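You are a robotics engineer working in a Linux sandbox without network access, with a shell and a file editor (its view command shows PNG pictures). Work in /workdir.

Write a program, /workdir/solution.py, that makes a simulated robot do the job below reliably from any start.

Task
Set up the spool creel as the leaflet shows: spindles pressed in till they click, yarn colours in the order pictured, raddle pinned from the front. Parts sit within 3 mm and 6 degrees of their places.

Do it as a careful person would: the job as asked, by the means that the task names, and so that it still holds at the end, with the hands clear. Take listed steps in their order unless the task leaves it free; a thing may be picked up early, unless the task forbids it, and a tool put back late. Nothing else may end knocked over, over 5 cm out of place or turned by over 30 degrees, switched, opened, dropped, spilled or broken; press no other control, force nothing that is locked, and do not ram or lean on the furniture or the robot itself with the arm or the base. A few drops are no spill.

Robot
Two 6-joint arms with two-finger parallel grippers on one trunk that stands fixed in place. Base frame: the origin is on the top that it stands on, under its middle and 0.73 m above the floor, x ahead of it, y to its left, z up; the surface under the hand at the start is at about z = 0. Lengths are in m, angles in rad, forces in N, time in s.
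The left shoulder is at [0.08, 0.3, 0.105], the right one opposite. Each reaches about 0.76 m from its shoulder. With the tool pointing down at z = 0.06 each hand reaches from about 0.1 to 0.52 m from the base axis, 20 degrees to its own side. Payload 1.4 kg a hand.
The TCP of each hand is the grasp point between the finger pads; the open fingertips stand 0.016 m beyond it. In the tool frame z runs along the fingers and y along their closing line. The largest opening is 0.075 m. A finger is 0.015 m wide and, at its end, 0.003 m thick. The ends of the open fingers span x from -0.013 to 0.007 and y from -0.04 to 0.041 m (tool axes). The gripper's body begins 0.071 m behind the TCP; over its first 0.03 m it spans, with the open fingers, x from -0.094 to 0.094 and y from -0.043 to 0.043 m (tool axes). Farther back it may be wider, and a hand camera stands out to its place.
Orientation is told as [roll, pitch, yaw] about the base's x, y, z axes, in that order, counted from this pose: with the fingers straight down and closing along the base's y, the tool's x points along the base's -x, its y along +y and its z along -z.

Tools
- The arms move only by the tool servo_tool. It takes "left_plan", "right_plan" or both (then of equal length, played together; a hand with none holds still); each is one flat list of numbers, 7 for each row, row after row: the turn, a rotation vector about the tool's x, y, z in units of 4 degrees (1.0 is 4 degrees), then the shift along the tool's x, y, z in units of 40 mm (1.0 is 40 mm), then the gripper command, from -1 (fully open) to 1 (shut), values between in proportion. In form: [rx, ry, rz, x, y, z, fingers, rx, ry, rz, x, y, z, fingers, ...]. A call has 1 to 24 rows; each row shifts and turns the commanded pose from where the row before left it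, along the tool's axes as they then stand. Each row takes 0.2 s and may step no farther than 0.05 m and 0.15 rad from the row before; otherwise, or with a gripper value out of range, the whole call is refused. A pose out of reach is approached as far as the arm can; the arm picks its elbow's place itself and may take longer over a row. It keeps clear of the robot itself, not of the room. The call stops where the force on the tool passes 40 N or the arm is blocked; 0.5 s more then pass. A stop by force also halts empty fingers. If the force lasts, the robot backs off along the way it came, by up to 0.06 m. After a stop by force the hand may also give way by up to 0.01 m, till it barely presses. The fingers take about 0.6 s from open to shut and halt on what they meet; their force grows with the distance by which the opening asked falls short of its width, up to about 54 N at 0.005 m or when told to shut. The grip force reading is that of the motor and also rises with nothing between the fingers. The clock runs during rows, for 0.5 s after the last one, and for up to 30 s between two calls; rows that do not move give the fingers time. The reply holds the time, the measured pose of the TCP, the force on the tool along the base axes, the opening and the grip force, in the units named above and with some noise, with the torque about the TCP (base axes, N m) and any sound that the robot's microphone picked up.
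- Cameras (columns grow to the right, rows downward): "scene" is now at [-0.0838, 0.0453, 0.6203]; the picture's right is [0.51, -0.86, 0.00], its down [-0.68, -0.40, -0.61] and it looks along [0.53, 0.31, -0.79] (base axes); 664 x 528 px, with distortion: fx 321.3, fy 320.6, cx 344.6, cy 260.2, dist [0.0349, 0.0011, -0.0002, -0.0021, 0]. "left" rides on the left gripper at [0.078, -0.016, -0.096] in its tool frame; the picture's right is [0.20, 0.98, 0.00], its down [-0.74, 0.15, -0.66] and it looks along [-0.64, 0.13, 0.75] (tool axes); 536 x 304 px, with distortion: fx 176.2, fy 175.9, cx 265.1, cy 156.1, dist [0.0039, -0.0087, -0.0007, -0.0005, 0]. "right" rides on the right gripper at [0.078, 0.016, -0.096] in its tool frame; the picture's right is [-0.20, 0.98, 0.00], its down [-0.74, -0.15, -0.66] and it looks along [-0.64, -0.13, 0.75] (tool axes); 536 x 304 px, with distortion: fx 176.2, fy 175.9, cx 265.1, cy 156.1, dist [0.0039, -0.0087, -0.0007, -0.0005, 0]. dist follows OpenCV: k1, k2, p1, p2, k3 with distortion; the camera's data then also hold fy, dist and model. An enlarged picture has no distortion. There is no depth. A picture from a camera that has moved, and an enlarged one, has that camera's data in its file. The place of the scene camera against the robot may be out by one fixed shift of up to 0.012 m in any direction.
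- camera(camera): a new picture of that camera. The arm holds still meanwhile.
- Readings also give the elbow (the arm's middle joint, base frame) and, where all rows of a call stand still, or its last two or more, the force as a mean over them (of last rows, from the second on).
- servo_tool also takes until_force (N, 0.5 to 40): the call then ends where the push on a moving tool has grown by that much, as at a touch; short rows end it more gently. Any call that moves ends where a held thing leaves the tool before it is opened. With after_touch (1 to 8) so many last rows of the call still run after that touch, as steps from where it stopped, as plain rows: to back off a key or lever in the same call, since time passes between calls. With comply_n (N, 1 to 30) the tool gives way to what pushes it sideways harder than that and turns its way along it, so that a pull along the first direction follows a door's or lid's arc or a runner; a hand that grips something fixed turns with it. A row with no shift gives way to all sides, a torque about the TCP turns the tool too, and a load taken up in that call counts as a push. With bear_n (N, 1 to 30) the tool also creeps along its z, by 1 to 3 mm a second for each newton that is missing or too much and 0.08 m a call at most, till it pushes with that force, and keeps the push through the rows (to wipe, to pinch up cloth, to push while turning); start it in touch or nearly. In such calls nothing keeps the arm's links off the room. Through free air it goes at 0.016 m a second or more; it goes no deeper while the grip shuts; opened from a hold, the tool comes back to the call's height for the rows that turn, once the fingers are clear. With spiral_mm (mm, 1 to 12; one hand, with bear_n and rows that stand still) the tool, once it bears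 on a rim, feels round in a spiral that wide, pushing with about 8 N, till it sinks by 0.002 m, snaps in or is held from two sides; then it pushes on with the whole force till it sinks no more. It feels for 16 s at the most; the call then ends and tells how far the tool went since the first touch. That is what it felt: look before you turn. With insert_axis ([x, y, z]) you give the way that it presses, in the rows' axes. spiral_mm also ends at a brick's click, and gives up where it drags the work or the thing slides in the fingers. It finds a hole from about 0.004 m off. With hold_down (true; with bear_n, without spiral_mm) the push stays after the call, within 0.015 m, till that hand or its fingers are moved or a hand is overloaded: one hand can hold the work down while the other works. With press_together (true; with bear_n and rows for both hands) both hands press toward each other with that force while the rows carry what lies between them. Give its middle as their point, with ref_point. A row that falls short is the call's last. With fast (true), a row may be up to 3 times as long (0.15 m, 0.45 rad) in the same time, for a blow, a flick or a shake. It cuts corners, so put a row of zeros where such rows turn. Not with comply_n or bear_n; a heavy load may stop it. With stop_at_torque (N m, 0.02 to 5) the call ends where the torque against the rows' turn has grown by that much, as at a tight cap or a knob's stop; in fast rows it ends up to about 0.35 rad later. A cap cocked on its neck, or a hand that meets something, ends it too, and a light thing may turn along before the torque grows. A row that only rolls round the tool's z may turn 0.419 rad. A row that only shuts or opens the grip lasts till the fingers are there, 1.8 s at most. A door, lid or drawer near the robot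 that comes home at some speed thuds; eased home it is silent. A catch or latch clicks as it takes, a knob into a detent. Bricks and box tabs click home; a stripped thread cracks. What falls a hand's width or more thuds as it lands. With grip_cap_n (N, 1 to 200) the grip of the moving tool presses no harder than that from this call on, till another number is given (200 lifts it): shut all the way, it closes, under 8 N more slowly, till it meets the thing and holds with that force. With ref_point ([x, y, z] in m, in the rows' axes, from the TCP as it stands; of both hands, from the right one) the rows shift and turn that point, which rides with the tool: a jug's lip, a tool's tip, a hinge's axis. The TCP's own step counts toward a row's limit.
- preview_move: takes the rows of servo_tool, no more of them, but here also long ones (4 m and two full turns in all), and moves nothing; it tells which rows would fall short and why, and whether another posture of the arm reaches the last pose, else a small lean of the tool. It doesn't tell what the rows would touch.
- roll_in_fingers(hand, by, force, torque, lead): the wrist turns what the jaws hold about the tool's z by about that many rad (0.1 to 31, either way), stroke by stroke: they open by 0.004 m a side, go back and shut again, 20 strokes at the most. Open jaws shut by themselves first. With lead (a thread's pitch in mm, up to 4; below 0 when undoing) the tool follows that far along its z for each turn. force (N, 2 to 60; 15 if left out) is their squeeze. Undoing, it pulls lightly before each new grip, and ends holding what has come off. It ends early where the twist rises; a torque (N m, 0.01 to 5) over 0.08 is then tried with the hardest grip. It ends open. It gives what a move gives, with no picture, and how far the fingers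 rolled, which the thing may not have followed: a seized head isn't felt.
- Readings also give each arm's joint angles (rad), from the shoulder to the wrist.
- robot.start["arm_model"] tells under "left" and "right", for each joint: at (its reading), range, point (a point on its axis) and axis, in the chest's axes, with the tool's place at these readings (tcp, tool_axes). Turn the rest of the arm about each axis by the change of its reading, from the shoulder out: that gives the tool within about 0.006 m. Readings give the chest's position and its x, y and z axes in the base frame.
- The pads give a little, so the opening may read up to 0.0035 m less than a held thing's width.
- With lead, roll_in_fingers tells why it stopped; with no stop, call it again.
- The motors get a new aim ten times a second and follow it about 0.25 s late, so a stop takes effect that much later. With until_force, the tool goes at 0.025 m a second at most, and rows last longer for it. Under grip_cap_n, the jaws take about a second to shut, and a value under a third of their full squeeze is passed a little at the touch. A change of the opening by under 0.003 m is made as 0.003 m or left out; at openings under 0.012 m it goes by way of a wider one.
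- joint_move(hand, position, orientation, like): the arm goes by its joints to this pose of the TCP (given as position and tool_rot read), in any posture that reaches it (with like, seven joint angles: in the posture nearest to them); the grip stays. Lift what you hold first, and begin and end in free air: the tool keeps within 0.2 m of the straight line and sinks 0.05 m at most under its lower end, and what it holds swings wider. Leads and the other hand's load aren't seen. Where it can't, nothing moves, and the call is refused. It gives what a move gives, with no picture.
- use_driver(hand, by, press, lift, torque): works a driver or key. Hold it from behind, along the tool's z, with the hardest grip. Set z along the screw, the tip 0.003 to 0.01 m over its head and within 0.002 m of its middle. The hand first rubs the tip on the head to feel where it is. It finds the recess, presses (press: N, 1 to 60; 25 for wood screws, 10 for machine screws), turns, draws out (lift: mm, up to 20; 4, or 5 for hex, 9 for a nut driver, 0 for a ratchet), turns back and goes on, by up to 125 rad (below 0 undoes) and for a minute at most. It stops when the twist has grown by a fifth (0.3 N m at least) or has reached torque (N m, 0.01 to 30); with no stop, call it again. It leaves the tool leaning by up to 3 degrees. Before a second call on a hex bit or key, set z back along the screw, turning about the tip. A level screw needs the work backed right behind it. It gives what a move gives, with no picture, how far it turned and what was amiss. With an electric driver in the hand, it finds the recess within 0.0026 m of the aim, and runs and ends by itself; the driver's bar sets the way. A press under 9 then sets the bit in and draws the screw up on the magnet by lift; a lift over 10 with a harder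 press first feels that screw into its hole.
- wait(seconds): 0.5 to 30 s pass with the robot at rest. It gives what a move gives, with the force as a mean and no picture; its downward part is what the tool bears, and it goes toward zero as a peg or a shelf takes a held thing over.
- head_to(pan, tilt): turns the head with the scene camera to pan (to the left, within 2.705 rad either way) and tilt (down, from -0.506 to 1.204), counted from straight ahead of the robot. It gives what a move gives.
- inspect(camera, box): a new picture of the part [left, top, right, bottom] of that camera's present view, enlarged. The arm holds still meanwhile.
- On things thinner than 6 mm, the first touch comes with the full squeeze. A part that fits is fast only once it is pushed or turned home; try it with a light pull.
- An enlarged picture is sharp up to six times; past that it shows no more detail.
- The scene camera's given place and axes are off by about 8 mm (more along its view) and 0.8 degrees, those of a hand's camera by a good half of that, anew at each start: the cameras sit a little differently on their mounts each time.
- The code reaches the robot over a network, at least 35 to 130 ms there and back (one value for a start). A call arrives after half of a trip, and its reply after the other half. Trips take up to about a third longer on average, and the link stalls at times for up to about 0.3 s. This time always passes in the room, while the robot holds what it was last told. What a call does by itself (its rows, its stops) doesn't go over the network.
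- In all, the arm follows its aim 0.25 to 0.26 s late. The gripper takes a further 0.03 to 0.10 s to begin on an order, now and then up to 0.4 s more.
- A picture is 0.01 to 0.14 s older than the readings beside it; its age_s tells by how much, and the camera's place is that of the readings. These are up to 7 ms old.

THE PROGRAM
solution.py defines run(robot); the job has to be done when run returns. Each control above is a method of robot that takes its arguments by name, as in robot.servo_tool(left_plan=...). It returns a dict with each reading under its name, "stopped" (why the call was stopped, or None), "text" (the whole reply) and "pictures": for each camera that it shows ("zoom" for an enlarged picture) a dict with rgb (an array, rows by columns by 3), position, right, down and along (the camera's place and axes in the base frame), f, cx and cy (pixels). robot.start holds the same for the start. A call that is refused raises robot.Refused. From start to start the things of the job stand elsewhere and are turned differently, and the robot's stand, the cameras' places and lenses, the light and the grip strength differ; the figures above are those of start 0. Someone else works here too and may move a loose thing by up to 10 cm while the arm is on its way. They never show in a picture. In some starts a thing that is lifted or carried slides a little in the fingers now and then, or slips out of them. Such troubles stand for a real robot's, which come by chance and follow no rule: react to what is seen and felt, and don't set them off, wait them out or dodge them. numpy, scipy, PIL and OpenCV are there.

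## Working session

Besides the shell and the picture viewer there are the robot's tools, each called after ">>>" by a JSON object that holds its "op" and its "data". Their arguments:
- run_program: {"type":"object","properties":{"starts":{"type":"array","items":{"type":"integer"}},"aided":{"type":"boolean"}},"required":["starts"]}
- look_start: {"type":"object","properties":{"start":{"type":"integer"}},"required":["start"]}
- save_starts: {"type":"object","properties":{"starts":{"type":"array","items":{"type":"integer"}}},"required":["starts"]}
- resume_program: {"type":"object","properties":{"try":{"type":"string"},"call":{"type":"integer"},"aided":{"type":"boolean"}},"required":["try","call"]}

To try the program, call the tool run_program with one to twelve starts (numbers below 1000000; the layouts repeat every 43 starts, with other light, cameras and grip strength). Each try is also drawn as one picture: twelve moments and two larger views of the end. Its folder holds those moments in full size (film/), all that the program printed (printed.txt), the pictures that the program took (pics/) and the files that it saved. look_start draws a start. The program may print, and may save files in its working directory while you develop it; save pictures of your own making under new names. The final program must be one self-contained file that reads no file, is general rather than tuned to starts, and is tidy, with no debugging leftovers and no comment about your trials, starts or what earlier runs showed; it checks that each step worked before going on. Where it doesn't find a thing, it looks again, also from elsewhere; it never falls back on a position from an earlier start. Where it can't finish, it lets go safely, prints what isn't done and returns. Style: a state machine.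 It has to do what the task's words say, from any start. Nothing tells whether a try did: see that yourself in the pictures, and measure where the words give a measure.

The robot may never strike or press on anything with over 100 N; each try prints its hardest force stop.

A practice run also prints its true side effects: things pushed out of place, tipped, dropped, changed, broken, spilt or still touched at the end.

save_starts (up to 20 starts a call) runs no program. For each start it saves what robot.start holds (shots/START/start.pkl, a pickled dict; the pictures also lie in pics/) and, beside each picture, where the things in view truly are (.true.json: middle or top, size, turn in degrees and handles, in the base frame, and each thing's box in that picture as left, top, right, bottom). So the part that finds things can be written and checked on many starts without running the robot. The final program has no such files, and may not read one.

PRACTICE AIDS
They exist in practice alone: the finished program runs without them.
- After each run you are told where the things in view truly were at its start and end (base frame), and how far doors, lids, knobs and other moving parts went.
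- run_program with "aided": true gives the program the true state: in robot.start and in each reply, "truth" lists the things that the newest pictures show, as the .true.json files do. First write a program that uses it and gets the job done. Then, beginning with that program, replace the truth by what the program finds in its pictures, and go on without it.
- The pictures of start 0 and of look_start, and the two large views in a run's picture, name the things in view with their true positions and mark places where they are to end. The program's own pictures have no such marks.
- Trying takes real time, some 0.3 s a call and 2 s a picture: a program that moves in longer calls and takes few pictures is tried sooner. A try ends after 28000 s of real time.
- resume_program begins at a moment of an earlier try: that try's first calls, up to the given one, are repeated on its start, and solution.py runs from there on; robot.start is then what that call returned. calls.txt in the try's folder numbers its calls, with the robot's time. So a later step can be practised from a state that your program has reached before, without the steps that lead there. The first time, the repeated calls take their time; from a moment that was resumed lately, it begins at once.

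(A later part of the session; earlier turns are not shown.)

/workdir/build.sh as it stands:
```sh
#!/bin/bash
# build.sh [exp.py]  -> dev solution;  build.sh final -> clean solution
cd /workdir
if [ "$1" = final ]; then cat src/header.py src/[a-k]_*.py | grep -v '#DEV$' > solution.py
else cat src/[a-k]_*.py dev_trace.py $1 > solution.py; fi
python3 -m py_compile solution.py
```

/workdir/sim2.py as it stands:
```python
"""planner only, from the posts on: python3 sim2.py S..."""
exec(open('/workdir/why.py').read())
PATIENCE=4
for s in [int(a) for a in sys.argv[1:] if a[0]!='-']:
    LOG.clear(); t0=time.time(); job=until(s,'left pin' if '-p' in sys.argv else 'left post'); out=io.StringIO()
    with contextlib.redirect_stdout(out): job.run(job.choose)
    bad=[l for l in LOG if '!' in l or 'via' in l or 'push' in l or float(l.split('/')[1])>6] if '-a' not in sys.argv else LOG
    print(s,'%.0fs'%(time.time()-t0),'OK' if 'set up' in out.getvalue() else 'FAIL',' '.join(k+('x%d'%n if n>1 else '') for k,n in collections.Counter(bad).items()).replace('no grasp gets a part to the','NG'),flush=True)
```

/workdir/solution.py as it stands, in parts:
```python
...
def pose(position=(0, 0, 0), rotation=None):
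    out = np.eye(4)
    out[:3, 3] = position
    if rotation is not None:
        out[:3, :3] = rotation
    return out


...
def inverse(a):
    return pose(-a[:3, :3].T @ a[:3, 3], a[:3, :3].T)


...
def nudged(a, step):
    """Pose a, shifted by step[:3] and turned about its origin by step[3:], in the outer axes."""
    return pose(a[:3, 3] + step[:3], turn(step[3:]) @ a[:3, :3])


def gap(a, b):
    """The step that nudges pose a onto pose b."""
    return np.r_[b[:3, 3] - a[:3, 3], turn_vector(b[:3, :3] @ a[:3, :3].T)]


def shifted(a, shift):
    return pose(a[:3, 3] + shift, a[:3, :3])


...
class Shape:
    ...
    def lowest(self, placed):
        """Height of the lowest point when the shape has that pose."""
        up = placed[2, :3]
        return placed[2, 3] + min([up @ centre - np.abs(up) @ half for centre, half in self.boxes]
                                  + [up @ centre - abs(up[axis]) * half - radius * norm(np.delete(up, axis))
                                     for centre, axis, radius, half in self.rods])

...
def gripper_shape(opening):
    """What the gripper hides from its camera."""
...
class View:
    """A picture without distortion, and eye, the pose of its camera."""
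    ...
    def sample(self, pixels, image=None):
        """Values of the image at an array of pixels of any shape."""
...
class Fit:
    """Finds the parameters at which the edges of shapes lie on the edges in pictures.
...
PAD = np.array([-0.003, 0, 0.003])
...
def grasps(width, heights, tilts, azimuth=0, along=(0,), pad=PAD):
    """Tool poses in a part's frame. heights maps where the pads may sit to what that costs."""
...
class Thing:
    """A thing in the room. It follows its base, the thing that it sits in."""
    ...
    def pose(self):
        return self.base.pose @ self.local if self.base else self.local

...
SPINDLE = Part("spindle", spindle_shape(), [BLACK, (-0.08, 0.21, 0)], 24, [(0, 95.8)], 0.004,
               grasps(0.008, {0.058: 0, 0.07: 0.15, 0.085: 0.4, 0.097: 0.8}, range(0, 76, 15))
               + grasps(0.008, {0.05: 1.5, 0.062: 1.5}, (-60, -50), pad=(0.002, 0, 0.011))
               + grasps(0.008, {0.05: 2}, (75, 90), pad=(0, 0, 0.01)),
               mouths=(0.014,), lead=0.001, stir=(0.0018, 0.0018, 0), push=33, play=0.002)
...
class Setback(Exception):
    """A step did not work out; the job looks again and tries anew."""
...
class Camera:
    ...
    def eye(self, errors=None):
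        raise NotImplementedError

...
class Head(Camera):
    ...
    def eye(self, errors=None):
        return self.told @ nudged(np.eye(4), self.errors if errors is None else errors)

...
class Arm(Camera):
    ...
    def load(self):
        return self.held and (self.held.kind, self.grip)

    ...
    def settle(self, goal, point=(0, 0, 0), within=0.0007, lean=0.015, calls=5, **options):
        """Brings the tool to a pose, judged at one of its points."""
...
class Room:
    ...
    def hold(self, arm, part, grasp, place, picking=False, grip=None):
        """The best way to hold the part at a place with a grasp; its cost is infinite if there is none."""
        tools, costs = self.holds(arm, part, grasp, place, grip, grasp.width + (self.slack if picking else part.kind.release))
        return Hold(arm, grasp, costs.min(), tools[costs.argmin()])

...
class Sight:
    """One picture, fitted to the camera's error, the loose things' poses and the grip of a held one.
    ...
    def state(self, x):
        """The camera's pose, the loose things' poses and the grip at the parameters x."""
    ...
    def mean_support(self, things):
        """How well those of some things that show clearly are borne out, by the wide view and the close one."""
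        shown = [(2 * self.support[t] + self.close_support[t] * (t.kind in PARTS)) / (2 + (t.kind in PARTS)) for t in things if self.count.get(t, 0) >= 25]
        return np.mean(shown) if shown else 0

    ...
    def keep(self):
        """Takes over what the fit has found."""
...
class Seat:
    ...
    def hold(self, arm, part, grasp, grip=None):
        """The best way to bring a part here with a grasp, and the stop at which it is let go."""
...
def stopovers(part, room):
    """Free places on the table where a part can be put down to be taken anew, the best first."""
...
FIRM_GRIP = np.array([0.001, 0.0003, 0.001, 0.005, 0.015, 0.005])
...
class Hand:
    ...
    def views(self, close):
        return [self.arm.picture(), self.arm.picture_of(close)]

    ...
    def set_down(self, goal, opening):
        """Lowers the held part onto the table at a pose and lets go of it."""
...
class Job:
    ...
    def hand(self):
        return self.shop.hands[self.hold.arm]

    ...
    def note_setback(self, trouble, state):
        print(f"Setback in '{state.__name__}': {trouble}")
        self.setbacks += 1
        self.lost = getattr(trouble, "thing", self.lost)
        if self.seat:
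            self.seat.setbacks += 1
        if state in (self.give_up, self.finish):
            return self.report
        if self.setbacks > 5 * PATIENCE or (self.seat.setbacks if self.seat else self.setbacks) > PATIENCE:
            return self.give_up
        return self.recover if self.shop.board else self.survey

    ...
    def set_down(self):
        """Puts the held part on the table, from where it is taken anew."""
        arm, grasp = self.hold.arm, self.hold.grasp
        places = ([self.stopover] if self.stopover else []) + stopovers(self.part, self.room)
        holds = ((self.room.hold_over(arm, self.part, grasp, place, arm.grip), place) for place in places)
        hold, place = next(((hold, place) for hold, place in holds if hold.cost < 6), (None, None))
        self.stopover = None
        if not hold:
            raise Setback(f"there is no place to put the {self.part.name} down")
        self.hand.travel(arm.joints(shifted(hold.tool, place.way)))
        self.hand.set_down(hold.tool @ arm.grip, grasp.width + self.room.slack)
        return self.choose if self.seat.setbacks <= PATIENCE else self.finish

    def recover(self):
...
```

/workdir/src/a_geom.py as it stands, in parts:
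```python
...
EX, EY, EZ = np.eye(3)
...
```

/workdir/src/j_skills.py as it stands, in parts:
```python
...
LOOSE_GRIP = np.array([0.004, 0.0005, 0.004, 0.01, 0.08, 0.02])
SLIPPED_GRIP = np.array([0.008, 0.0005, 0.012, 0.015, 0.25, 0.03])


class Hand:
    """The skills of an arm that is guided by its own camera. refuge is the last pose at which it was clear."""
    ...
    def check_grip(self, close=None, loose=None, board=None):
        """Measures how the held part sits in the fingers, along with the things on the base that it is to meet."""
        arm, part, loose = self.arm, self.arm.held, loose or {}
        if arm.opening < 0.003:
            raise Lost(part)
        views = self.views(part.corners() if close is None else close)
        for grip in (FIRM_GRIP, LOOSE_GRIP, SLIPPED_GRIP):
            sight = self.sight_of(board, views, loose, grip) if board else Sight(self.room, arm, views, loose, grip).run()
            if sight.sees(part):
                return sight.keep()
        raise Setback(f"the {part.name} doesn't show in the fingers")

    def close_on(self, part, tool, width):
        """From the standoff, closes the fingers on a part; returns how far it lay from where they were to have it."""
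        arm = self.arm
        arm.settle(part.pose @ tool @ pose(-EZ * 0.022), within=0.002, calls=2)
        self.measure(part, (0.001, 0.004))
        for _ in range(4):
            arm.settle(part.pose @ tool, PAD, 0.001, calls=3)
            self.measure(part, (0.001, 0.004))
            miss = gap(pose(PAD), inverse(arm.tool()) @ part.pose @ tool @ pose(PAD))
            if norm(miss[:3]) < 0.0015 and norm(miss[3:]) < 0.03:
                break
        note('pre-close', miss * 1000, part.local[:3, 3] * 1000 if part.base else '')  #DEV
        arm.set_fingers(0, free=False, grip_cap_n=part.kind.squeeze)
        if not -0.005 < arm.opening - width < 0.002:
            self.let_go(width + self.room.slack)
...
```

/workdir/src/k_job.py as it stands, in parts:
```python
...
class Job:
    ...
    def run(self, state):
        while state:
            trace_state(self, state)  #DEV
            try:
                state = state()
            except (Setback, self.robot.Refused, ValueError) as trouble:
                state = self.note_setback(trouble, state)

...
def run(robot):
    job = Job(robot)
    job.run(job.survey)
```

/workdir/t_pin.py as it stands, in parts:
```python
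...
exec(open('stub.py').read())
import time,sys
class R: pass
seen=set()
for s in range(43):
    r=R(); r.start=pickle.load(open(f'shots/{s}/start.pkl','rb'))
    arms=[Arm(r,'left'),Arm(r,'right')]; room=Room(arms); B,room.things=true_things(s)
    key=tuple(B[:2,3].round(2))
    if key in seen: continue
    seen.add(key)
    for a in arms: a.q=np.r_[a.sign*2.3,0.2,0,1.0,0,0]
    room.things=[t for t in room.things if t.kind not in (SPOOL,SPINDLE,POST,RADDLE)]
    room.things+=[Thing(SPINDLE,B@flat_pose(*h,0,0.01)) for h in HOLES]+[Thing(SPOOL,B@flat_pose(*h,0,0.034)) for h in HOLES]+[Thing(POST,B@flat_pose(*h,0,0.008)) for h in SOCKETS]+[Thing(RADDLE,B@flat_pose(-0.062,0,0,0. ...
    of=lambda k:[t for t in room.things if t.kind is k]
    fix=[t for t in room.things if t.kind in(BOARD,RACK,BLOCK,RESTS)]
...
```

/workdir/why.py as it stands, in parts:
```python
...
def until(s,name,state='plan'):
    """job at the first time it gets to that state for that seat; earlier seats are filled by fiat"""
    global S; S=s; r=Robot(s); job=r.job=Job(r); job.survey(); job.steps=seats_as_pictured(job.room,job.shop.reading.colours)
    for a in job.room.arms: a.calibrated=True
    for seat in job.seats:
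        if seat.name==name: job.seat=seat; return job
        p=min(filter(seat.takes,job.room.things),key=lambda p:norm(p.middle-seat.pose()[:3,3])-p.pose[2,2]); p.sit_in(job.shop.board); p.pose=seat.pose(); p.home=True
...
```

View /workdir/view/f58343.png

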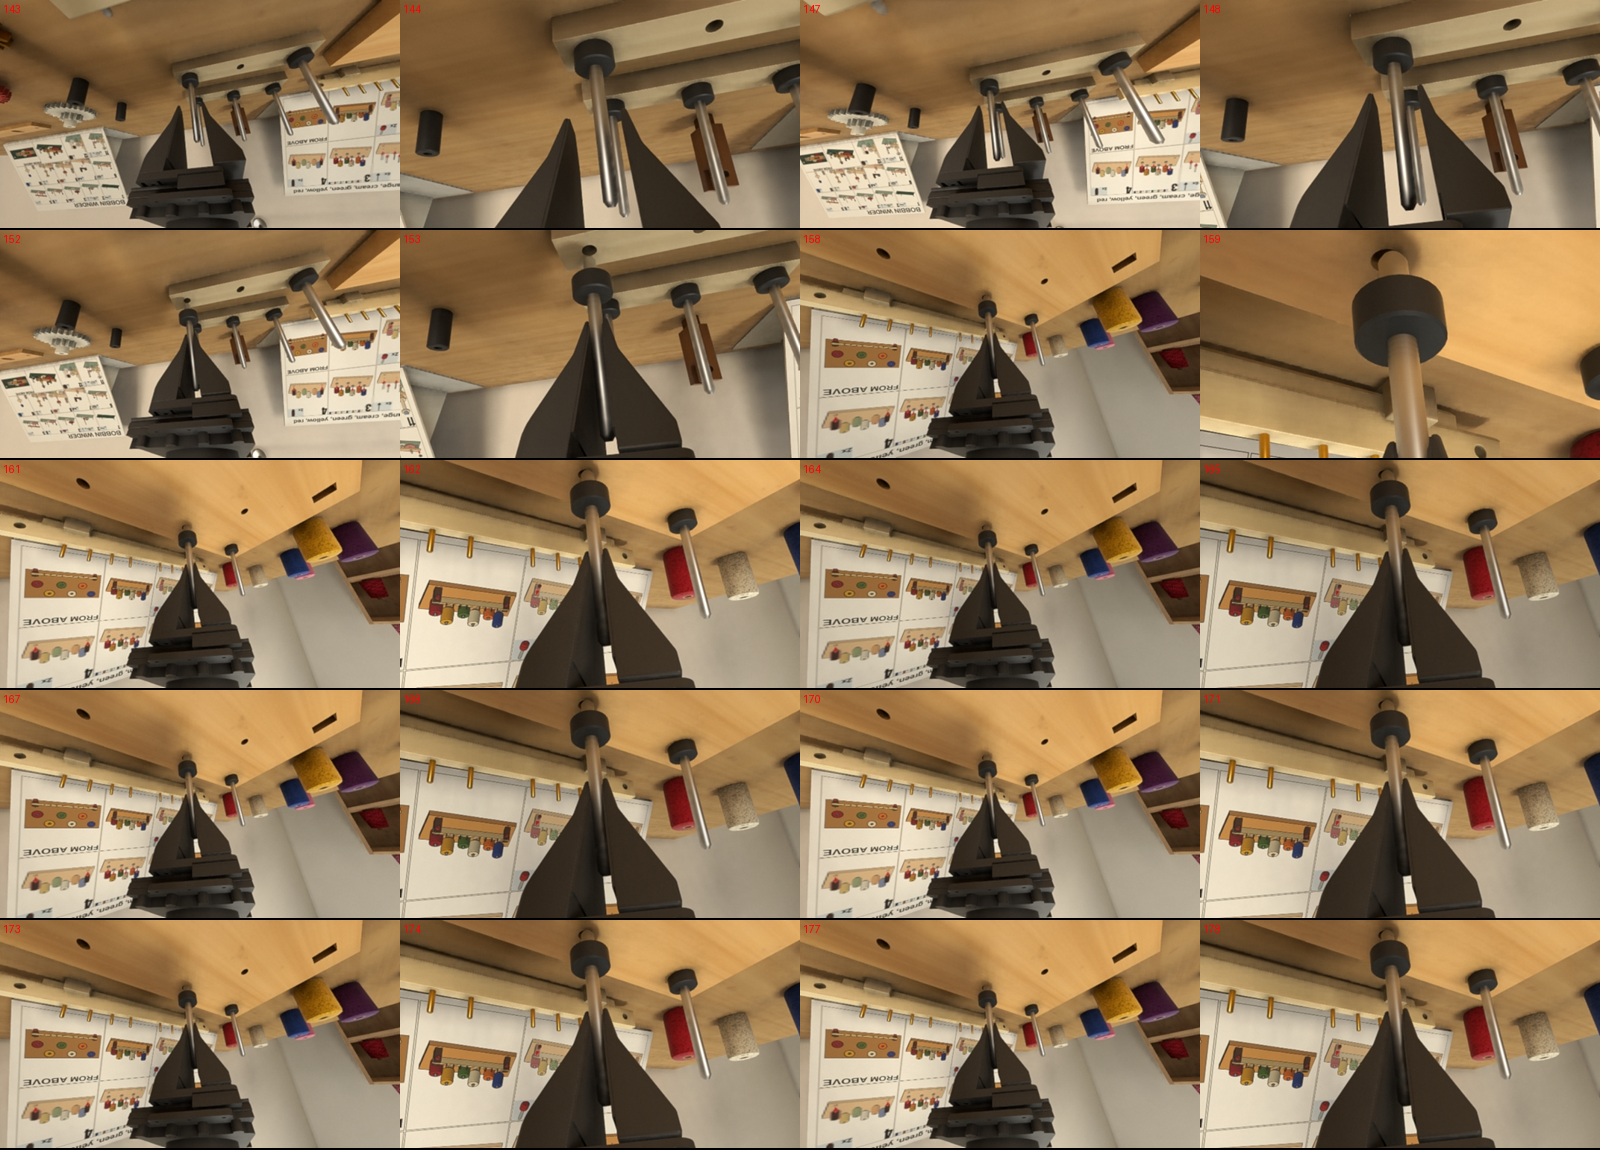

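```bash
cd /workdir; cat > t_grip.py <<'E'
import json,sys
exec(open('final_v2.py').read())
from PIL import Image
d='runs/054_start58343/pics/'
def view(n):
    j=json.load(open(f'{d}{n:03d}_zoom.json'))
    return View(np.array(Image.open(f'{d}{n:03d}_zoom.png').convert('RGB')), j['f'], (j['cx'],j['cy']), np.eye(4))
cam=pose((0.078,0.016,-0.096), np.array([[-0.20,0.98,0],[-0.74,-0.15,-0.66],[-0.64,-0.13,0.75]]).T)
u,_,v=np.linalg.svd(cam[:3,:3]); cam[:3,:3]=u@v
hid=[(gripper_shape(0.006), inverse(cam), 0.0005)]
def fit(views, grip, spread, reach, tries=12):
    def scene(x, vs):
        g=nudged(pose(PAD),x)@pose(-PAD)@grip
        return [(v,SPINDLE.shape,inverse(cam)@g,hid) for v in vs]
    f=Fit(lambda x: scene(x,views[:1]), np.diag(spread**2)).run(reach,tries)
    s,c=f.support[0],f.counts[0]
    f=Fit(lambda x: scene(x,views), np.diag(spread**2), f.x).run(8,0)
    return s,c,f.support,f.counts,nudged(pose(PAD),f.x)@pose(-PAD)@grip
S=np.array([.003,.002,.003,.02,.05,.02])
vs=[view(152),view(153)]
res=[(fit(vs,inverse(g.tool),S,14,6),i) for i,g in enumerate(SPINDLE.grasps[:24])]
res.sort(key=lambda r:-r[0][2][1]*r[0][3][1]**.5)
for r,i in res[:3]: print(i,np.round(r[0],2),r[1],np.round(r[2],2),r[3])
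grip=res[0][0][4]
for n in (152,158,161,170,183):
    r=fit([view(n),view(n+1)],grip,FIRM_GRIP,8); print(n,np.round(r[0],2),r[1],np.round(r[2],2),r[3],np.round(gap(grip,r[4])*1000,1))
print('wrong guesses')
for sh in ((.008,0,0),(0,0,.012),(-.006,0,.006),(0,0,-.012),(.012,0,.012),(0,.006,0)):
  for n in (158,161):
    r=fit([view(n),view(n+1)],pose(sh)@grip,FIRM_GRIP,8); print(sh,n,np.round(r[0],2),r[1],np.round(r[2],2),r[3])
E
timeout 100 python3 t_grip.py; grep -n "def sees" -B8 -A8 src/g_look.py; grep -n "def recover" -A16 src/k_job.py; grep -n "def give_up" -A9 src/k_job.py; grep -n "def hold_over" -A14 solution.py; grep -n "def settle" -A22 solution.py; grep -n "def slide" -A12 solution.py
```

```text
2 0.84 88 [0.82 0.84] [89, 89]
3 0.73 88 [0.8  0.72] [88, 88]
1 0.75 93 [0.8  0.67] [88, 88]
152 0.84 89 [0.83 0.84] [89, 89] [-0.1 -0.   0.2  0.3 -1.2 -0.2]
158 0.41 90 [0.44 0.38] [90, 88] [ 1.4  0.2 -0.1 -1.5  8.7  0.9]
161 0.44 89 [0.43 0.44] [91, 91] [ 1.3  0.1  0.3 -0.5  7.4  0.3]
170 0.44 89 [0.45 0.44] [91, 91] [ 1.3  0.1  0.2 -0.6  8.1  0.4]
183 0.44 89 [0.43 0.43] [91, 91] [ 1.4  0.1  0.2 -0.6  8.2  0.4]
wrong guesses
(0.008, 0, 0) 158 0.59 102 [0.66 0.58] [100, 97]
(0.008, 0, 0) 161 0.6 102 [0.65 0.6 ] [100, 100]
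(0, 0, 0.012) 158 0.41 91 [0.44 0.16] [92, 91]
(0, 0, 0.012) 161 0.41 91 [0.41 0.34] [90, 90]
(-0.006, 0, 0.006) 158 0.33 81 [0.35 0.13] [81, 81]
(-0.006, 0, 0.006) 161 0.3 81 [0.32 0.24] [82, 82]
(0, 0, -0.012) 158 0.34 89 [0.34 0.11] [89, 81]
(0, 0, -0.012) 161 0.34 89 [0.35 0.21] [89, 89]
(0.012, 0, 0.012) 158 0.51 110 [0.5 0.4] [109, 107]
(0.012, 0, 0.012) 161 0.52 110 [0.53 0.46] [109, 109]
(0, 0.006, 0) 158 0.42 97 [0.4  0.17] [97, 84]
(0, 0.006, 0) 161 0.4 97 [0.4  0.29] [97, 97]
92-        whole = visible_edges(None, thing.kind.shape, inverse(self.eye) @ thing.pose)[0]
93-        return self.count.get(thing, 0) / max(len(whole), 1)
94-
95-    def mean_support(self, things):
96-        """How well those of some things that show clearly are borne out, by the wide view and the close one."""
97-        shown = [(2 * self.support[t] + self.close_support[t] * (t.kind in PARTS)) / (2 + (t.kind in PARTS)) for t in things if self.count.get(t, 0) >= 25]
98-        return np.mean(shown) if shown else 0
99-
100:    def sees(self, thing):
101-        return self.count.get(thing, 0) >= 12 and self.support[thing] >= (0.4 if thing.kind is PIN else 0.55)
102-
103-    def misses(self, thing):
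104-        """Tells whether a thing that ought to show well doesn't."""
105-        return self.count.get(thing, 0) >= 40 and self.support[thing] < 0.4 and (thing.kind is BOARD or self.share(thing) > 0.6)
106-
107-    def agrees(self):
108-        """Tells whether the picture bears out most of what is known."""
491:    def recover(self):
492-        """Gets the hand clear, finds out what it holds and where a lost thing is, and goes on from there."""
493-        shop, lost, self.lost = self.shop, self.lost, None
494-        for hand in shop.hands.values():
495-            slipped = hand.get_clear()
496-            lost = slipped or lost
497-        if lost and lost.kind in PARTS and not lost.home:
498-            lost.sit_in(None)
499-            self.room.things[:] = [thing for thing in self.room.things if thing is not lost]
500-        if lost:
501-            shop.look_at(lost.middle * (1, 1, 0) + EZ * 0.03) if lost.kind in PARTS else shop.relocate(lost)
502-        if self.holding:
503-            self.hand.check_grip()
504-            return self.carry if self.seat.setbacks % 3 and not self.stopover else self.set_down
505-        return self.choose if self.steps else self.look_round
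506-
507-    def check_all(self):
520:    def give_up(self):
521-        """Puts down what is held."""
522-        if self.holding:
523-            self.seat.setbacks += PATIENCE
524-            self.hand.get_clear()
525-        if self.holding:
526-            self.set_down()
527-        return self.finish
528-
529-    def finish(self):
1217:    def hold_over(self, arm, part, grasp, place, grip=None):
1218-        """The best way to put the part down at a place. A slim one may be let go just over it, to keep the fingers off the table."""
1219-        holds = []
1220-        for drop in (0, 0.007, 0.014) if part.kind in (PIN, SPINDLE) else (0,):
1221-            hold = self.hold(arm, part, grasp, place._replace(pose=shifted(place.pose, EZ * drop)), True, grip)
1222-            holds.append(hold._replace(cost=hold.cost + 60 * drop))
1223-            if hold.cost < EASY:
1224-                break
1225-        return min(holds, key=lambda hold: hold.cost)
1226-
1227-    def side_views(self, arm, thing):
1228-        """Joint angles at which the hand's camera has a thing in view from its side, the nearest first."""
1229-        q = self.viewpoints(arm, thing.middle, 0.2)
1230-        slant = unit((arm.tool(q) @ arm.seat())[:, :3, 3] - thing.middle) @ thing.pose[:3, 2]
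1231-        q = q[(slant > -0.1) & (slant < 0.75)]
1004:    def settle(self, goal, point=(0, 0, 0), within=0.0007, lean=0.015, calls=5, **options):
1005-        """Brings the tool to a pose, judged at one of its points."""
1006-        for left in range(calls, 0, -1):
1007-            miss = gap(self.tool() @ pose(point), goal @ pose(point))
1008-            askew = norm(miss[3:]) > lean and left > calls / 2
1009-            if norm(miss[:3]) < within and not askew:
1010-                return
1011-            if norm(miss[:3]) > 0.006 or norm(miss[3:]) > 0.05:
1012-                reply = self.slide(goal, **options)
1013-            else:
1014-                reply = self.steer(point, [miss * askew] * 2, [miss[:3] * (not askew)] * 2, **options)
1015-            if reply["stopped"]:
1016-                raise Setback("the hand met something")
1017-
1018-    def press(self, goal, point, direction, most):
1019-        """Aims farther and farther beyond a pose, until the push at a point of the tool is that hard or something clicks."""
1020-        rest, lean = self.joints(goal), self.levers(point)[:, :3] / self.STIFFNESS[:, None]
1021-        asked = direction * min(most, 16)
1022-        for _ in range(7):
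1023-            aim = rest + lean @ asked
1024-            reply = self.play(self.aim + np.outer((0.35, 0.7, 1, 1), aim - self.aim), free=False)
1025-            felt = -self.force @ direction
1026-            if self.clicked or reply["stopped"] or felt > most - 1 or norm(asked) > 2.5 * most:
--
2332:    def settle_doubts(self):
2333-        """Takes one closer look at each place where it isn't clear whether a part is there."""
2334-        while self.doubtful:
2335-            thing = self.doubtful.pop(0)
2336-            open_question = thing in self.room.things or len(self.room.of(thing.kind)) < KIT[thing.kind]
2337-            if open_question and not thing.home and not self.looked_into(thing):
2338-                self.settled.append(thing.middle)
2339-                self.look_at(thing.middle, 0.15, thing)
2340-
2341-    def look_further(self, wanted):
2342-        """Looks at the unseen part of the table that is most wanted; tells whether there was one.
2343-
2344-        wanted gives a weight for each of some points.
2345-        """
2346-        weights = (norm(self.unseen[:, None] - self.unseen, -1) < 0.12) @ wanted(self.unseen)
2347-        if weights.max(initial=0) < 3:
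2348-            return False
2349-        target = self.unseen[weights.argmax()]
2350-        self.unseen = self.unseen[norm(self.unseen - target, 1) > 0.05]
2351-        if not self.look_at(target):
2352-            self.unseen = self.unseen[norm(self.unseen - target, 1) > 0.1]
2353-        return True
2354-
968:    def slide(self, goal, stride=0.01, **options):
969-        return self.play(self.led(self.line(goal, stride)), **options)
970-
971-    def back_off(self, goal, stride=0.01):
972-        """Moves the tool toward a pose as far as the joints reach."""
973-        path = list(itertools.takewhile(lambda q: joint_room(q) > -0.02, self.line(goal, stride)))
974-        if path:
975-            self.play(self.led(np.array(path + path[-1:])))
976-
977-    def levers(self, point):
978-        """How each joint shifts and turns a point of the tool."""
979-        here, *moved = self.tool(self.q + 1e-5 * np.vstack([np.zeros(6), np.eye(6)])) @ pose(point)
980-        return np.array([gap(here, there) for there in moved]) / 1e-5
```

```bash
cd /workdir; python3 - <<'E'
s=open('t_grip.py').read()
s=s[:s.index("res=[(fit")]+'''
import time
grip=fit(vs,inverse(SPINDLE.grasps[2].tool),S,14,6)[4]
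def show(tag,r): print(tag,np.round(r[0],2),r[1],np.round(r[2],2),r[3],np.round(gap(pose(PAD),r[4]@inverse(grip)@pose(PAD))*1000,1), 'axis',np.round(grip[:3,2],2))
for n in (158,161):
    v=[view(n),view(n+1)]
    show(f'{n} loose',fit(v,grip,LOOSE_GRIP,12,12))
    show(f'{n} slipped',fit(v,grip,SLIPPED_GRIP,30,40))
    for d_ in (-0.024,-0.016,-0.008,0.008,0.016):
        t=time.time()
        show(f'{n} along {d_}',fit(v,grip@pose(EZ*d_),LOOSE_GRIP,12,12))
    print(time.time()-t)
'''
open('t_grip2.py','w').write(s)
E
timeout 100 python3 t_grip2.py
```

```text
158 loose 0.45 91 [0.45 0.43] [89, 87] [-0.5  0.   0.5 -4.2 70.1  9.9] axis [-0.48  0.01 -0.88]
158 slipped 0.48 90 [0.46 0.43] [88, 87] [-0.7 -0.   0.5 -5.1 81.1 12.6] axis [-0.48  0.01 -0.88]
158 along -0.024 0.57 111 [0.49 0.41] [109, 106] [11.7 -0.  18.1 -2.4 20.2  5. ] axis [-0.48  0.01 -0.88]
158 along -0.016 0.79 102 [0.74 0.78] [98, 96] [ 6.2  0.   9.4 -2.3 19.4  4.8] axis [-0.48  0.01 -0.88]
158 along -0.008 0.79 101 [0.74 0.78] [98, 96] [ 6.2  0.   9.2 -2.3 20.7  4.9] axis [-0.48  0.01 -0.88]
158 along 0.008 0.43 93 [0.39 0.26] [88, 86] [ 0.7  0.3 -2.5 -1.9  2.5  3.8] axis [-0.48  0.01 -0.88]
158 along 0.016 0.46 68 [0.43 0.19] [66, 60] [ -7.2  -0.1 -13.9   0.  -58.1   0.7] axis [-0.48  0.01 -0.88]
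0.017969131469726562
161 loose 0.46 93 [0.45 0.46] [89, 89] [-0.6  0.   1.  -2.  70.4  4.7] axis [-0.48  0.01 -0.88]
161 slipped 0.51 66 [0.46 0.37] [69, 69] [-14.1   0.3  10.7  -5.8 -62.6   9.2] axis [-0.48  0.01 -0.88]
161 along -0.024 0.59 111 [0.56 0.46] [108, 108] [ 11.8  -0.4  20.4   0.7 -32.4  -1.3] axis [-0.48  0.01 -0.88]
161 along -0.016 0.79 101 [0.76 0.81] [100, 100] [ 6.  -0.3 11.1 -1.2  7.6  2.9] axis [-0.48  0.01 -0.88]
161 along -0.008 0.78 101 [0.76 0.83] [99, 99] [ 6.1 -0.2 10.3 -1.6 12.8  4.1] axis [-0.48  0.01 -0.88]
161 along 0.008 0.43 92 [0.46 0.45] [90, 90] [-0.1  0.1 -0.7 -3.5 79.3  8.1] axis [-0.48  0.01 -0.88]
161 along 0.016 0.45 67 [0.44 0.29] [65, 65] [ -7.   -0.  -14.6   1.  -39.   -1.2] axis [-0.48  0.01 -0.88]
0.01828789710998535
```

```bash
cd /workdir; cp -r src src_bak8; python3 - <<'E'
p='src/j_skills.py'; s=open(p).read()
old='''                return sight.keep()
        raise Setback(f"the {part.name} doesn't show in the fingers")
'''
new='''                return sight.keep()
            if grip is FIRM_GRIP:
                self.follow_slip(views)
        if self.refuge is None:
            self.refuge = shifted(arm.tool(), EZ * 0.015)
        raise Setback(f"the {part.name} doesn't show in the fingers")

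    def follow_slip(self, views):
        """Tries out the places that the held part may have slid to in the fingers, and takes over one that is clearly best."""
        arm, part, before, fits = self.arm, self.arm.held, self.arm.grip, []
        for slip in SLIPS:
            arm.grip = shifted(before, slip)
            sight = Sight(self.room, arm, views, gripped=LOOSE_GRIP, marks=[]).run()
            fits.append((sight.mean_support([part]), sight.state(sight.fit.x)[2]))
        support, grip = max(fits, key=lambda fit: fit[0])
        arm.grip = grip if support > max(0.62, fits[0][0] + 0.12) else before
'''
assert s.count(old)==1; s=s.replace(old,new)
old='SLIPPED_GRIP = np.array([0.008, 0.0005, 0.012, 0.015, 0.25, 0.03])\n'
assert s.count(old)==1
s=s.replace(old,old+'SLIPS = 0.007 * np.array(list(itertools.product((0, 1, -1, 2, -2), (0,), (0, 1, -1, 2, 3))))\n')
open(p,'w').write(s)
E
./build.sh final; python3 - <<'E'
s=open('/workdir/t_grip.py').read().replace('final_v2.py','solution.py')
s=s[:s.index("res=[(fit")]+'''
import time, types
grip=fit(vs,inverse(SPINDLE.grasps[2].tool),S,14,6)[4]
class A:
    opening=0.006
    def eye(s): return cam
    def seat(s): return cam
    def tool(s): return np.eye(4)
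    def spread(s): return np.diag(np.array([.001]*3+[.005]*3)**2)
    def learn(s,*a): pass
for n in (152,158,161,170,183):
    arm=A(); part=Thing(SPINDLE, grip.copy()); arm.held=part; arm.grip=grip.copy()
    room=types.SimpleNamespace(things=[part],arms=[arm])
    h=Hand(room,arm); h.views=lambda close:[view(n),view(n+1)]
    t=time.time(); h.check_grip(); print(n,np.round(gap(pose(PAD),arm.grip@inverse(grip)@pose(PAD))*1000,1),round(time.time()-t,2))
'''
open('/workdir/t_grip3.py','w').write(s)
E
timeout 100 python3 t_grip3.py; grep -n "^def stopovers" -A26 solution.py; grep -n "^def source_of" -A14 solution.py; grep -n "def set_down(self, goal" -A16 solution.py; grep -n "^class Thing" -A12 solution.py; grep -n "    def hold(self, arm, part, grasp, place" -A32 solution.py; grep -n "^class Lost" -A6 solution.py
```

```text
152 [ 0.  -0.   0.   0.2 -1.3 -0.1] 0.04
158 [ 6.2  0.   9.2 -2.2 20.8  5.2] 0.61
161 [ 5.9 -0.3 10.9 -1.1 14.4  7.6] 0.61
170 [ 5.9 -0.3 10.8 -1.2 15.5  7.9] 0.63
183 [ 5.9 -0.3 10.8 -1.1 16.7  7.4] 0.61
1797:def stopovers(part, room):
1798-    """Free places on the table where a part can be put down to be taken anew, the best first."""
1799-    kind, grid, found = part.kind, table_grid((0.3, 0), 0.8, 0.01), []
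1800-    points = grid.reshape(-1, 3) + EZ * 0.01
1801-    free = np.min([thing.kind.shape.distance(apply(inverse(thing.pose), points)) for thing in room.things if thing is not part]
1802-                  + [room.arm_distance(points) - 0.08, room.clutter.bare_round(points), MAST.distance(points) - 0.03, points[:, 0] - 0.03],
1803-                  0).reshape(grid.shape[:2])
1804-    spots = grid[::3, ::3].reshape(-1, 3)
1805-    handy = -0.4 * np.min([np.abs(norm(spots - arm.stand[:3, 3], 1) - 0.33) for arm in room.arms], 0) - 0.1 * norm(spots - part.middle, 1)
1806-    for rest in kind.rests:
1807-        for yaw in range(0, 360 // len(kind.turns) if rest[2, 2] > 0.9 else 360, 30):
1808-            placed = flat_pose(0, 0, yaw * DEG) @ shifted(rest, -apply(rest, kind.middle) * (1, 1, 0))
1809-            outline = np.unique(np.round(apply(placed, kind.balls[:, :3])[:, :2] / 0.01).astype(int), axis=0)
1810-            space = np.min([np.roll(free, -cell, (0, 1))[::3, ::3].ravel() for cell in outline], 0)
1811-            merit = np.where(space > 0.03, np.minimum(space, 0.09) + handy, -np.inf)
1812-            for _ in range(4):
1813-                k = merit.argmax()
1814-                found.append((merit[k], Place(shifted(placed, spots[k]), EZ * 0.027, [part])))
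1815-                merit[norm(spots - spots[k], 1) < 0.15] = -np.inf
1816-    return [place for merit, place in sorted(found, key=lambda entry: -entry[0]) if merit > -np.inf]
1817-
1818-
1819-def cheapest_route(seat, parts):
1820-    """The best part, arm and grasp for a seat, with a stopover on the table if no grasp suits both ends."""
1821-    room, best = seat.room, Route(np.inf, parts[0], None, None)
1822-    ways = [(arm, grasp, grasp.cost + 0.4 * arm.is_parked + arm.trouble[seat, k])
1823-            for arm in room.arms for k, grasp in enumerate(seat.kind.grasps)]
1776:def source_of(part, room):
1777-    """The place that a part is taken from: out of a fixture along its own z, else straight up."""
1778-    if part.base and part.base.kind is BLOCK:
1779-        return Place(part.pose, part.pose[:3, 2] * (depth_in_block(part) + 0.006), room.things)
1780-    return Place(part.pose, part.pose[:3, 2] * (part.kind.mouths[0] + 0.01) if part.base else EZ * 0.027, room.things)
1781-
1782-
1783-def depth_in_block(pin):
1784-    return pin.local[0, 3] - BLOCK.shape.low[0]
1785-
1786-
1787-def pushed_out(pin):
1788-    """A pin's pose when its tip is about flush with the back of its block."""
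1789-    return pin.pose @ pose(EZ * (pin.local[0, 3] - BLOCK.shape.high[0] - 0.001))
1790-
2003:    def set_down(self, goal, opening):
2004-        """Lowers the held part onto the table at a pose and lets go of it."""
2005-        arm, part = self.arm, self.arm.held
2006-        self.check_grip()
2007-        arm.settle(shifted(goal, EZ * 0.005) @ inverse(arm.grip), part.kind.middle @ arm.grip[:3, :3].T + arm.grip[:3, 3], 0.002)
2008-        arm.slide(shifted(arm.tool(), -EZ * 0.008), 0.002, free=False)
2009-        arm.relax()
2010-        self.let_go(opening)
2011-        part.pose = shifted(goal, -EZ * part.kind.shape.lowest(goal))
2012-        self.measure(part, (0.003, 0.01))
2013-
2014-    def offset(self, goal):
2015-        """Where the held part's feet are, in the frame of its goal."""
2016-        part = self.arm.held
2017-        return apply(inverse(goal) @ part.pose, part.kind.feet) - part.kind.feet
2018-
2019-    def hover(self, seat, height, within, aside=(0, 0)):
550:class Thing:
551-    """A thing in the room. It follows its base, the thing that it sits in."""
552-
553-    def __init__(self, kind, placed):
554-        self.kind, self.local, self.base, self.colour, self.home = kind, placed, None, None, False
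555-        self.slots = kind.slots
556-
557-    @property
558-    def pose(self):
559-        return self.base.pose @ self.local if self.base else self.local
560-
561-    @pose.setter
562-    def pose(self, placed):
1187:    def hold(self, arm, part, grasp, place, picking=False, grip=None):
1188-        """The best way to hold the part at a place with a grasp; its cost is infinite if there is none."""
1189-        tools, costs = self.holds(arm, part, grasp, place, grip, grasp.width + (self.slack if picking else part.kind.release))
1190-        return Hold(arm, grasp, costs.min(), tools[costs.argmin()])
1191-
1192-    def best_push(self, part, pushes, place):
1193-        """The best of some poses of the shut fingers on a part at a place."""
1194-        holds = [self.hold(arm, part, push, place) for arm in self.arms for push in pushes]
1195-        return min(holds, key=lambda hold: hold.cost + hold.grasp.cost + 0.4 * np.nan_to_num(norm(hold.arm.joints(hold.tool) - hold.arm.q)))
1196-
1197-    def least_cost(self, kind, hold_by):
1198-        """What the best grasp of a kind costs, where hold_by(arm, grasp) gives the hold."""
1199-        least = 20
1200-        for grasp, arm in itertools.product(sorted(kind.grasps, key=lambda grasp: grasp.cost), self.arms):
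1201-            if least > max(EASY, grasp.cost + 1):
1202-                least = min(least, grasp.cost + hold_by(arm, grasp).cost)
1203-        return least
1204-
1205-    def hold_to_slide(self, spool, shift):
1206-        """The best hold on a seated spool for sliding the base. The wrist bears the less, the more the fingers point that way."""
1207-        board, found = spool.base, []
1208-        start = board.pose
1209-        for share in (0, 0.5, 1):
1210-            board.pose = shifted(start, share * shift)
1211-            found.append([Hold(arm, grasp, cost, tool) for arm in self.arms for grasp in spool.kind.grasps for tool, cost in
1212-                          zip(*self.holds(arm, spool, grasp, Place(spool.pose, 0 * EZ, self.things), None, grasp.width + self.slack))])
1213-        board.pose = start
1214-        holds = [along[0]._replace(cost=max(hold.cost for hold in along) + 6 * norm(np.cross(along[0].tool[:3, 2], unit(shift)))) for along in zip(*found)]
1215-        return min(holds, key=lambda hold: hold.cost)
1216-
1217-    def hold_over(self, arm, part, grasp, place, grip=None):
1218-        """The best way to put the part down at a place. A slim one may be let go just over it, to keep the fingers off the table."""
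1219-        holds = []
748:class Lost(Setback):
749-    """A thing is not where it was thought to be."""
750-
751-    def __init__(self, thing):
752-        super().__init__(f"the {thing.name} is not where it was")
753-        self.thing = thing
754-
```

```bash
cd /workdir; python3 - <<'E'
import glob
def rep(old,new):
    hits=[p for p in glob.glob('src/*.py') if old in open(p).read()]
    assert len(hits)==1,(old,hits)
    s=open(hits[0]).read(); assert s.count(old)==1
    open(hits[0],'w').write(s.replace(old,new))
rep('def stopovers(part, room):','def stopovers(part, room, rests=None):')
rep('''    for rest in kind.rests:
        for yaw in range(0, 360 //''','''    for rest in rests or kind.rests:
        for yaw in range(0, 360 //''')
rep('''        arm, part = self.arm, self.arm.held
        self.check_grip()
        arm.settle(shifted(goal, EZ * 0.005)''','''        arm, part = self.arm, self.arm.held
        arm.settle(shifted(goal, EZ * 0.005)''')
rep('''        """Puts the held part on the table, from where it is taken anew."""
        arm, grasp = self.hold.arm, self.hold.grasp
        places = ([self.stopover] if self.stopover else []) + stopovers(self.part, self.room)
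''','''        """Puts the held part on the table, from where it is taken anew. On giving up, it may also be set on its end."""
        arm, grasp, going_on = self.hold.arm, self.hold.grasp, self.seat.setbacks <= PATIENCE
        places = ([self.stopover] if self.stopover else []) + stopovers(self.part, self.room)
        if not going_on:
            places += stopovers(self.part, self.room, [pose(-EZ * self.part.kind.shape.lowest(np.eye(4)))])
''')
rep('''        self.hand.set_down(hold.tool @ arm.grip, grasp.width + self.room.slack)
        return self.choose if self.seat.setbacks <= PATIENCE else self.finish
''','''        goal = hold.tool @ arm.grip
        if going_on:
            self.hand.check_grip()
        self.hand.set_down(goal, grasp.width + self.room.slack)
        return self.choose if going_on else self.finish
''')
rep('''        if state in (self.give_up, self.finish):
            return self.report
''','''        if state == self.give_up and not self.holding:
            return self.finish
        if state in (self.give_up, self.finish):
            return self.report
''')
E
./build.sh; cat sim2.sh; grep -n "class \|def " sim2.py | head -40; grep -n "def holding" -B1 -A3 solution.py; timeout 100 ./sim2.sh -x 35 2>&1 | tail -3
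```

```text
#!/bin/bash
cd /workdir; F=$1; shift; L=${@:-$(seq 0 42)}; echo $L | tr ' ' '\n' | OMP_NUM_THREADS=1 xargs -P2 -n3 python3 sim2.py $F 2>&1 | sort -n | cut -c1-200
2403-    @property
2404:    def holding(self):
2405-        return self.hold is not None and self.hold.arm.held is not None
2406-
2407-    def run(self, state):
35 31s OK push-out:r-90/2.8viax2 Lpin:l-80/7.1 Rpin:r-70/6.0viaTIGHT
```

```bash
cd /workdir; cat sim2.py | tail -70
```

```text
"""planner only, from the posts on: python3 sim2.py S..."""
exec(open('/workdir/why.py').read())
PATIENCE=4
for s in [int(a) for a in sys.argv[1:] if a[0]!='-']:
    LOG.clear(); t0=time.time(); job=until(s,'left pin' if '-p' in sys.argv else 'left post'); out=io.StringIO()
    with contextlib.redirect_stdout(out): job.run(job.choose)
    bad=[l for l in LOG if '!' in l or 'via' in l or 'push' in l or float(l.split('/')[1])>6] if '-a' not in sys.argv else LOG
    print(s,'%.0fs'%(time.time()-t0),'OK' if 'set up' in out.getvalue() else 'FAIL',' '.join(k+('x%d'%n if n>1 else '') for k,n in collections.Counter(bad).items()).replace('no grasp gets a part to the','NG'),flush=True)
```

```bash
cd /workdir; cat > t_giveup.py <<'E'
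exec(open('/workdir/why.py').read())
job=until(35,'spindle 3')
state=job.choose
while state.__name__ not in ('insert',): state=state()
print(job.seat.name, job.holding)
job.seat.setbacks+=PATIENCE+1
job.run(job.give_up); print('holding',job.holding, np.round(job.part.pose[:3,2:],3).T)
E
timeout 60 python3 t_giveup.py 2>&1 | tail -8; ./build.sh final; grep -n "note(\|trace_\|DEV" solution.py; python3 -c "exec(open('solution.py').read()); print('ok')"; python3 -m pyflakes solution.py 2>/dev/null | head; diff solution.py final_v2.py; cp solution.py final_v3.py; python3 -c "import random; s=random.sample(range(1000,100000),5); print(s,[x%43 for x in s])"
```

```text
spindle 3 True
Not done: spindle 3, spindle 5, spindle 2, spindle 4, spindle 6, blue spool, cream spool, yellow spool, orange spool, green spool, red spool, left post, right post, raddle, left pin, right pin
holding False [[0.   0.   1.  ]
 [0.16 0.01 0.  ]]
ok
1797c1797
< def stopovers(part, room, rests=None):
---
> def stopovers(part, room):
1806c1806
<     for rest in rests or kind.rests:
---
>     for rest in kind.rests:
1850d1849
< SLIPS = 0.007 * np.array(list(itertools.product((0, 1, -1, 2, -2), (0,), (0, 1, -1, 2, 3))))
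1924,1927d1922
<             if grip is FIRM_GRIP:
<                 self.follow_slip(views)
<         if self.refuge is None:
<             self.refuge = shifted(arm.tool(), EZ * 0.015)
1930,1939d1924
<     def follow_slip(self, views):
<         """Tries out the places that the held part may have slid to in the fingers, and takes over one that is clearly best."""
<         arm, part, before, fits = self.arm, self.arm.held, self.arm.grip, []
<         for slip in SLIPS:
<             arm.grip = shifted(before, slip)
<             sight = Sight(self.room, arm, views, gripped=LOOSE_GRIP, marks=[]).run()
<             fits.append((sight.mean_support([part]), sight.state(sight.fit.x)[2]))
<         support, grip = max(fits, key=lambda fit: fit[0])
<         arm.grip = grip if support > max(0.62, fits[0][0] + 0.12) else before
< 
2005a1991
>         self.check_grip()
2410,2411d2395
<         if state == self.give_up and not self.holding:
<             return self.finish
2600,2601c2584,2585
<         """Puts the held part on the table, from where it is taken anew. On giving up, it may also be set on its end."""
<         arm, grasp, going_on = self.hold.arm, self.hold.grasp, self.seat.setbacks <= PATIENCE
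---
>         """Puts the held part on the table, from where it is taken anew."""
>         arm, grasp = self.hold.arm, self.hold.grasp
2603,2604d2586
<         if not going_on:
<             places += stopovers(self.part, self.room, [pose(-EZ * self.part.kind.shape.lowest(np.eye(4)))])
2611,2615c2593,2594
<         goal = hold.tool @ arm.grip
<         if going_on:
<             self.hand.check_grip()
<         self.hand.set_down(goal, grasp.width + self.room.slack)
<         return self.choose if going_on else self.finish
---
>         self.hand.set_down(hold.tool @ arm.grip, grasp.width + self.room.slack)
>         return self.choose if self.seat.setbacks <= PATIENCE else self.finish
[37697, 4465, 26367, 36887, 36907] [29, 36, 8, 36, 13]
```

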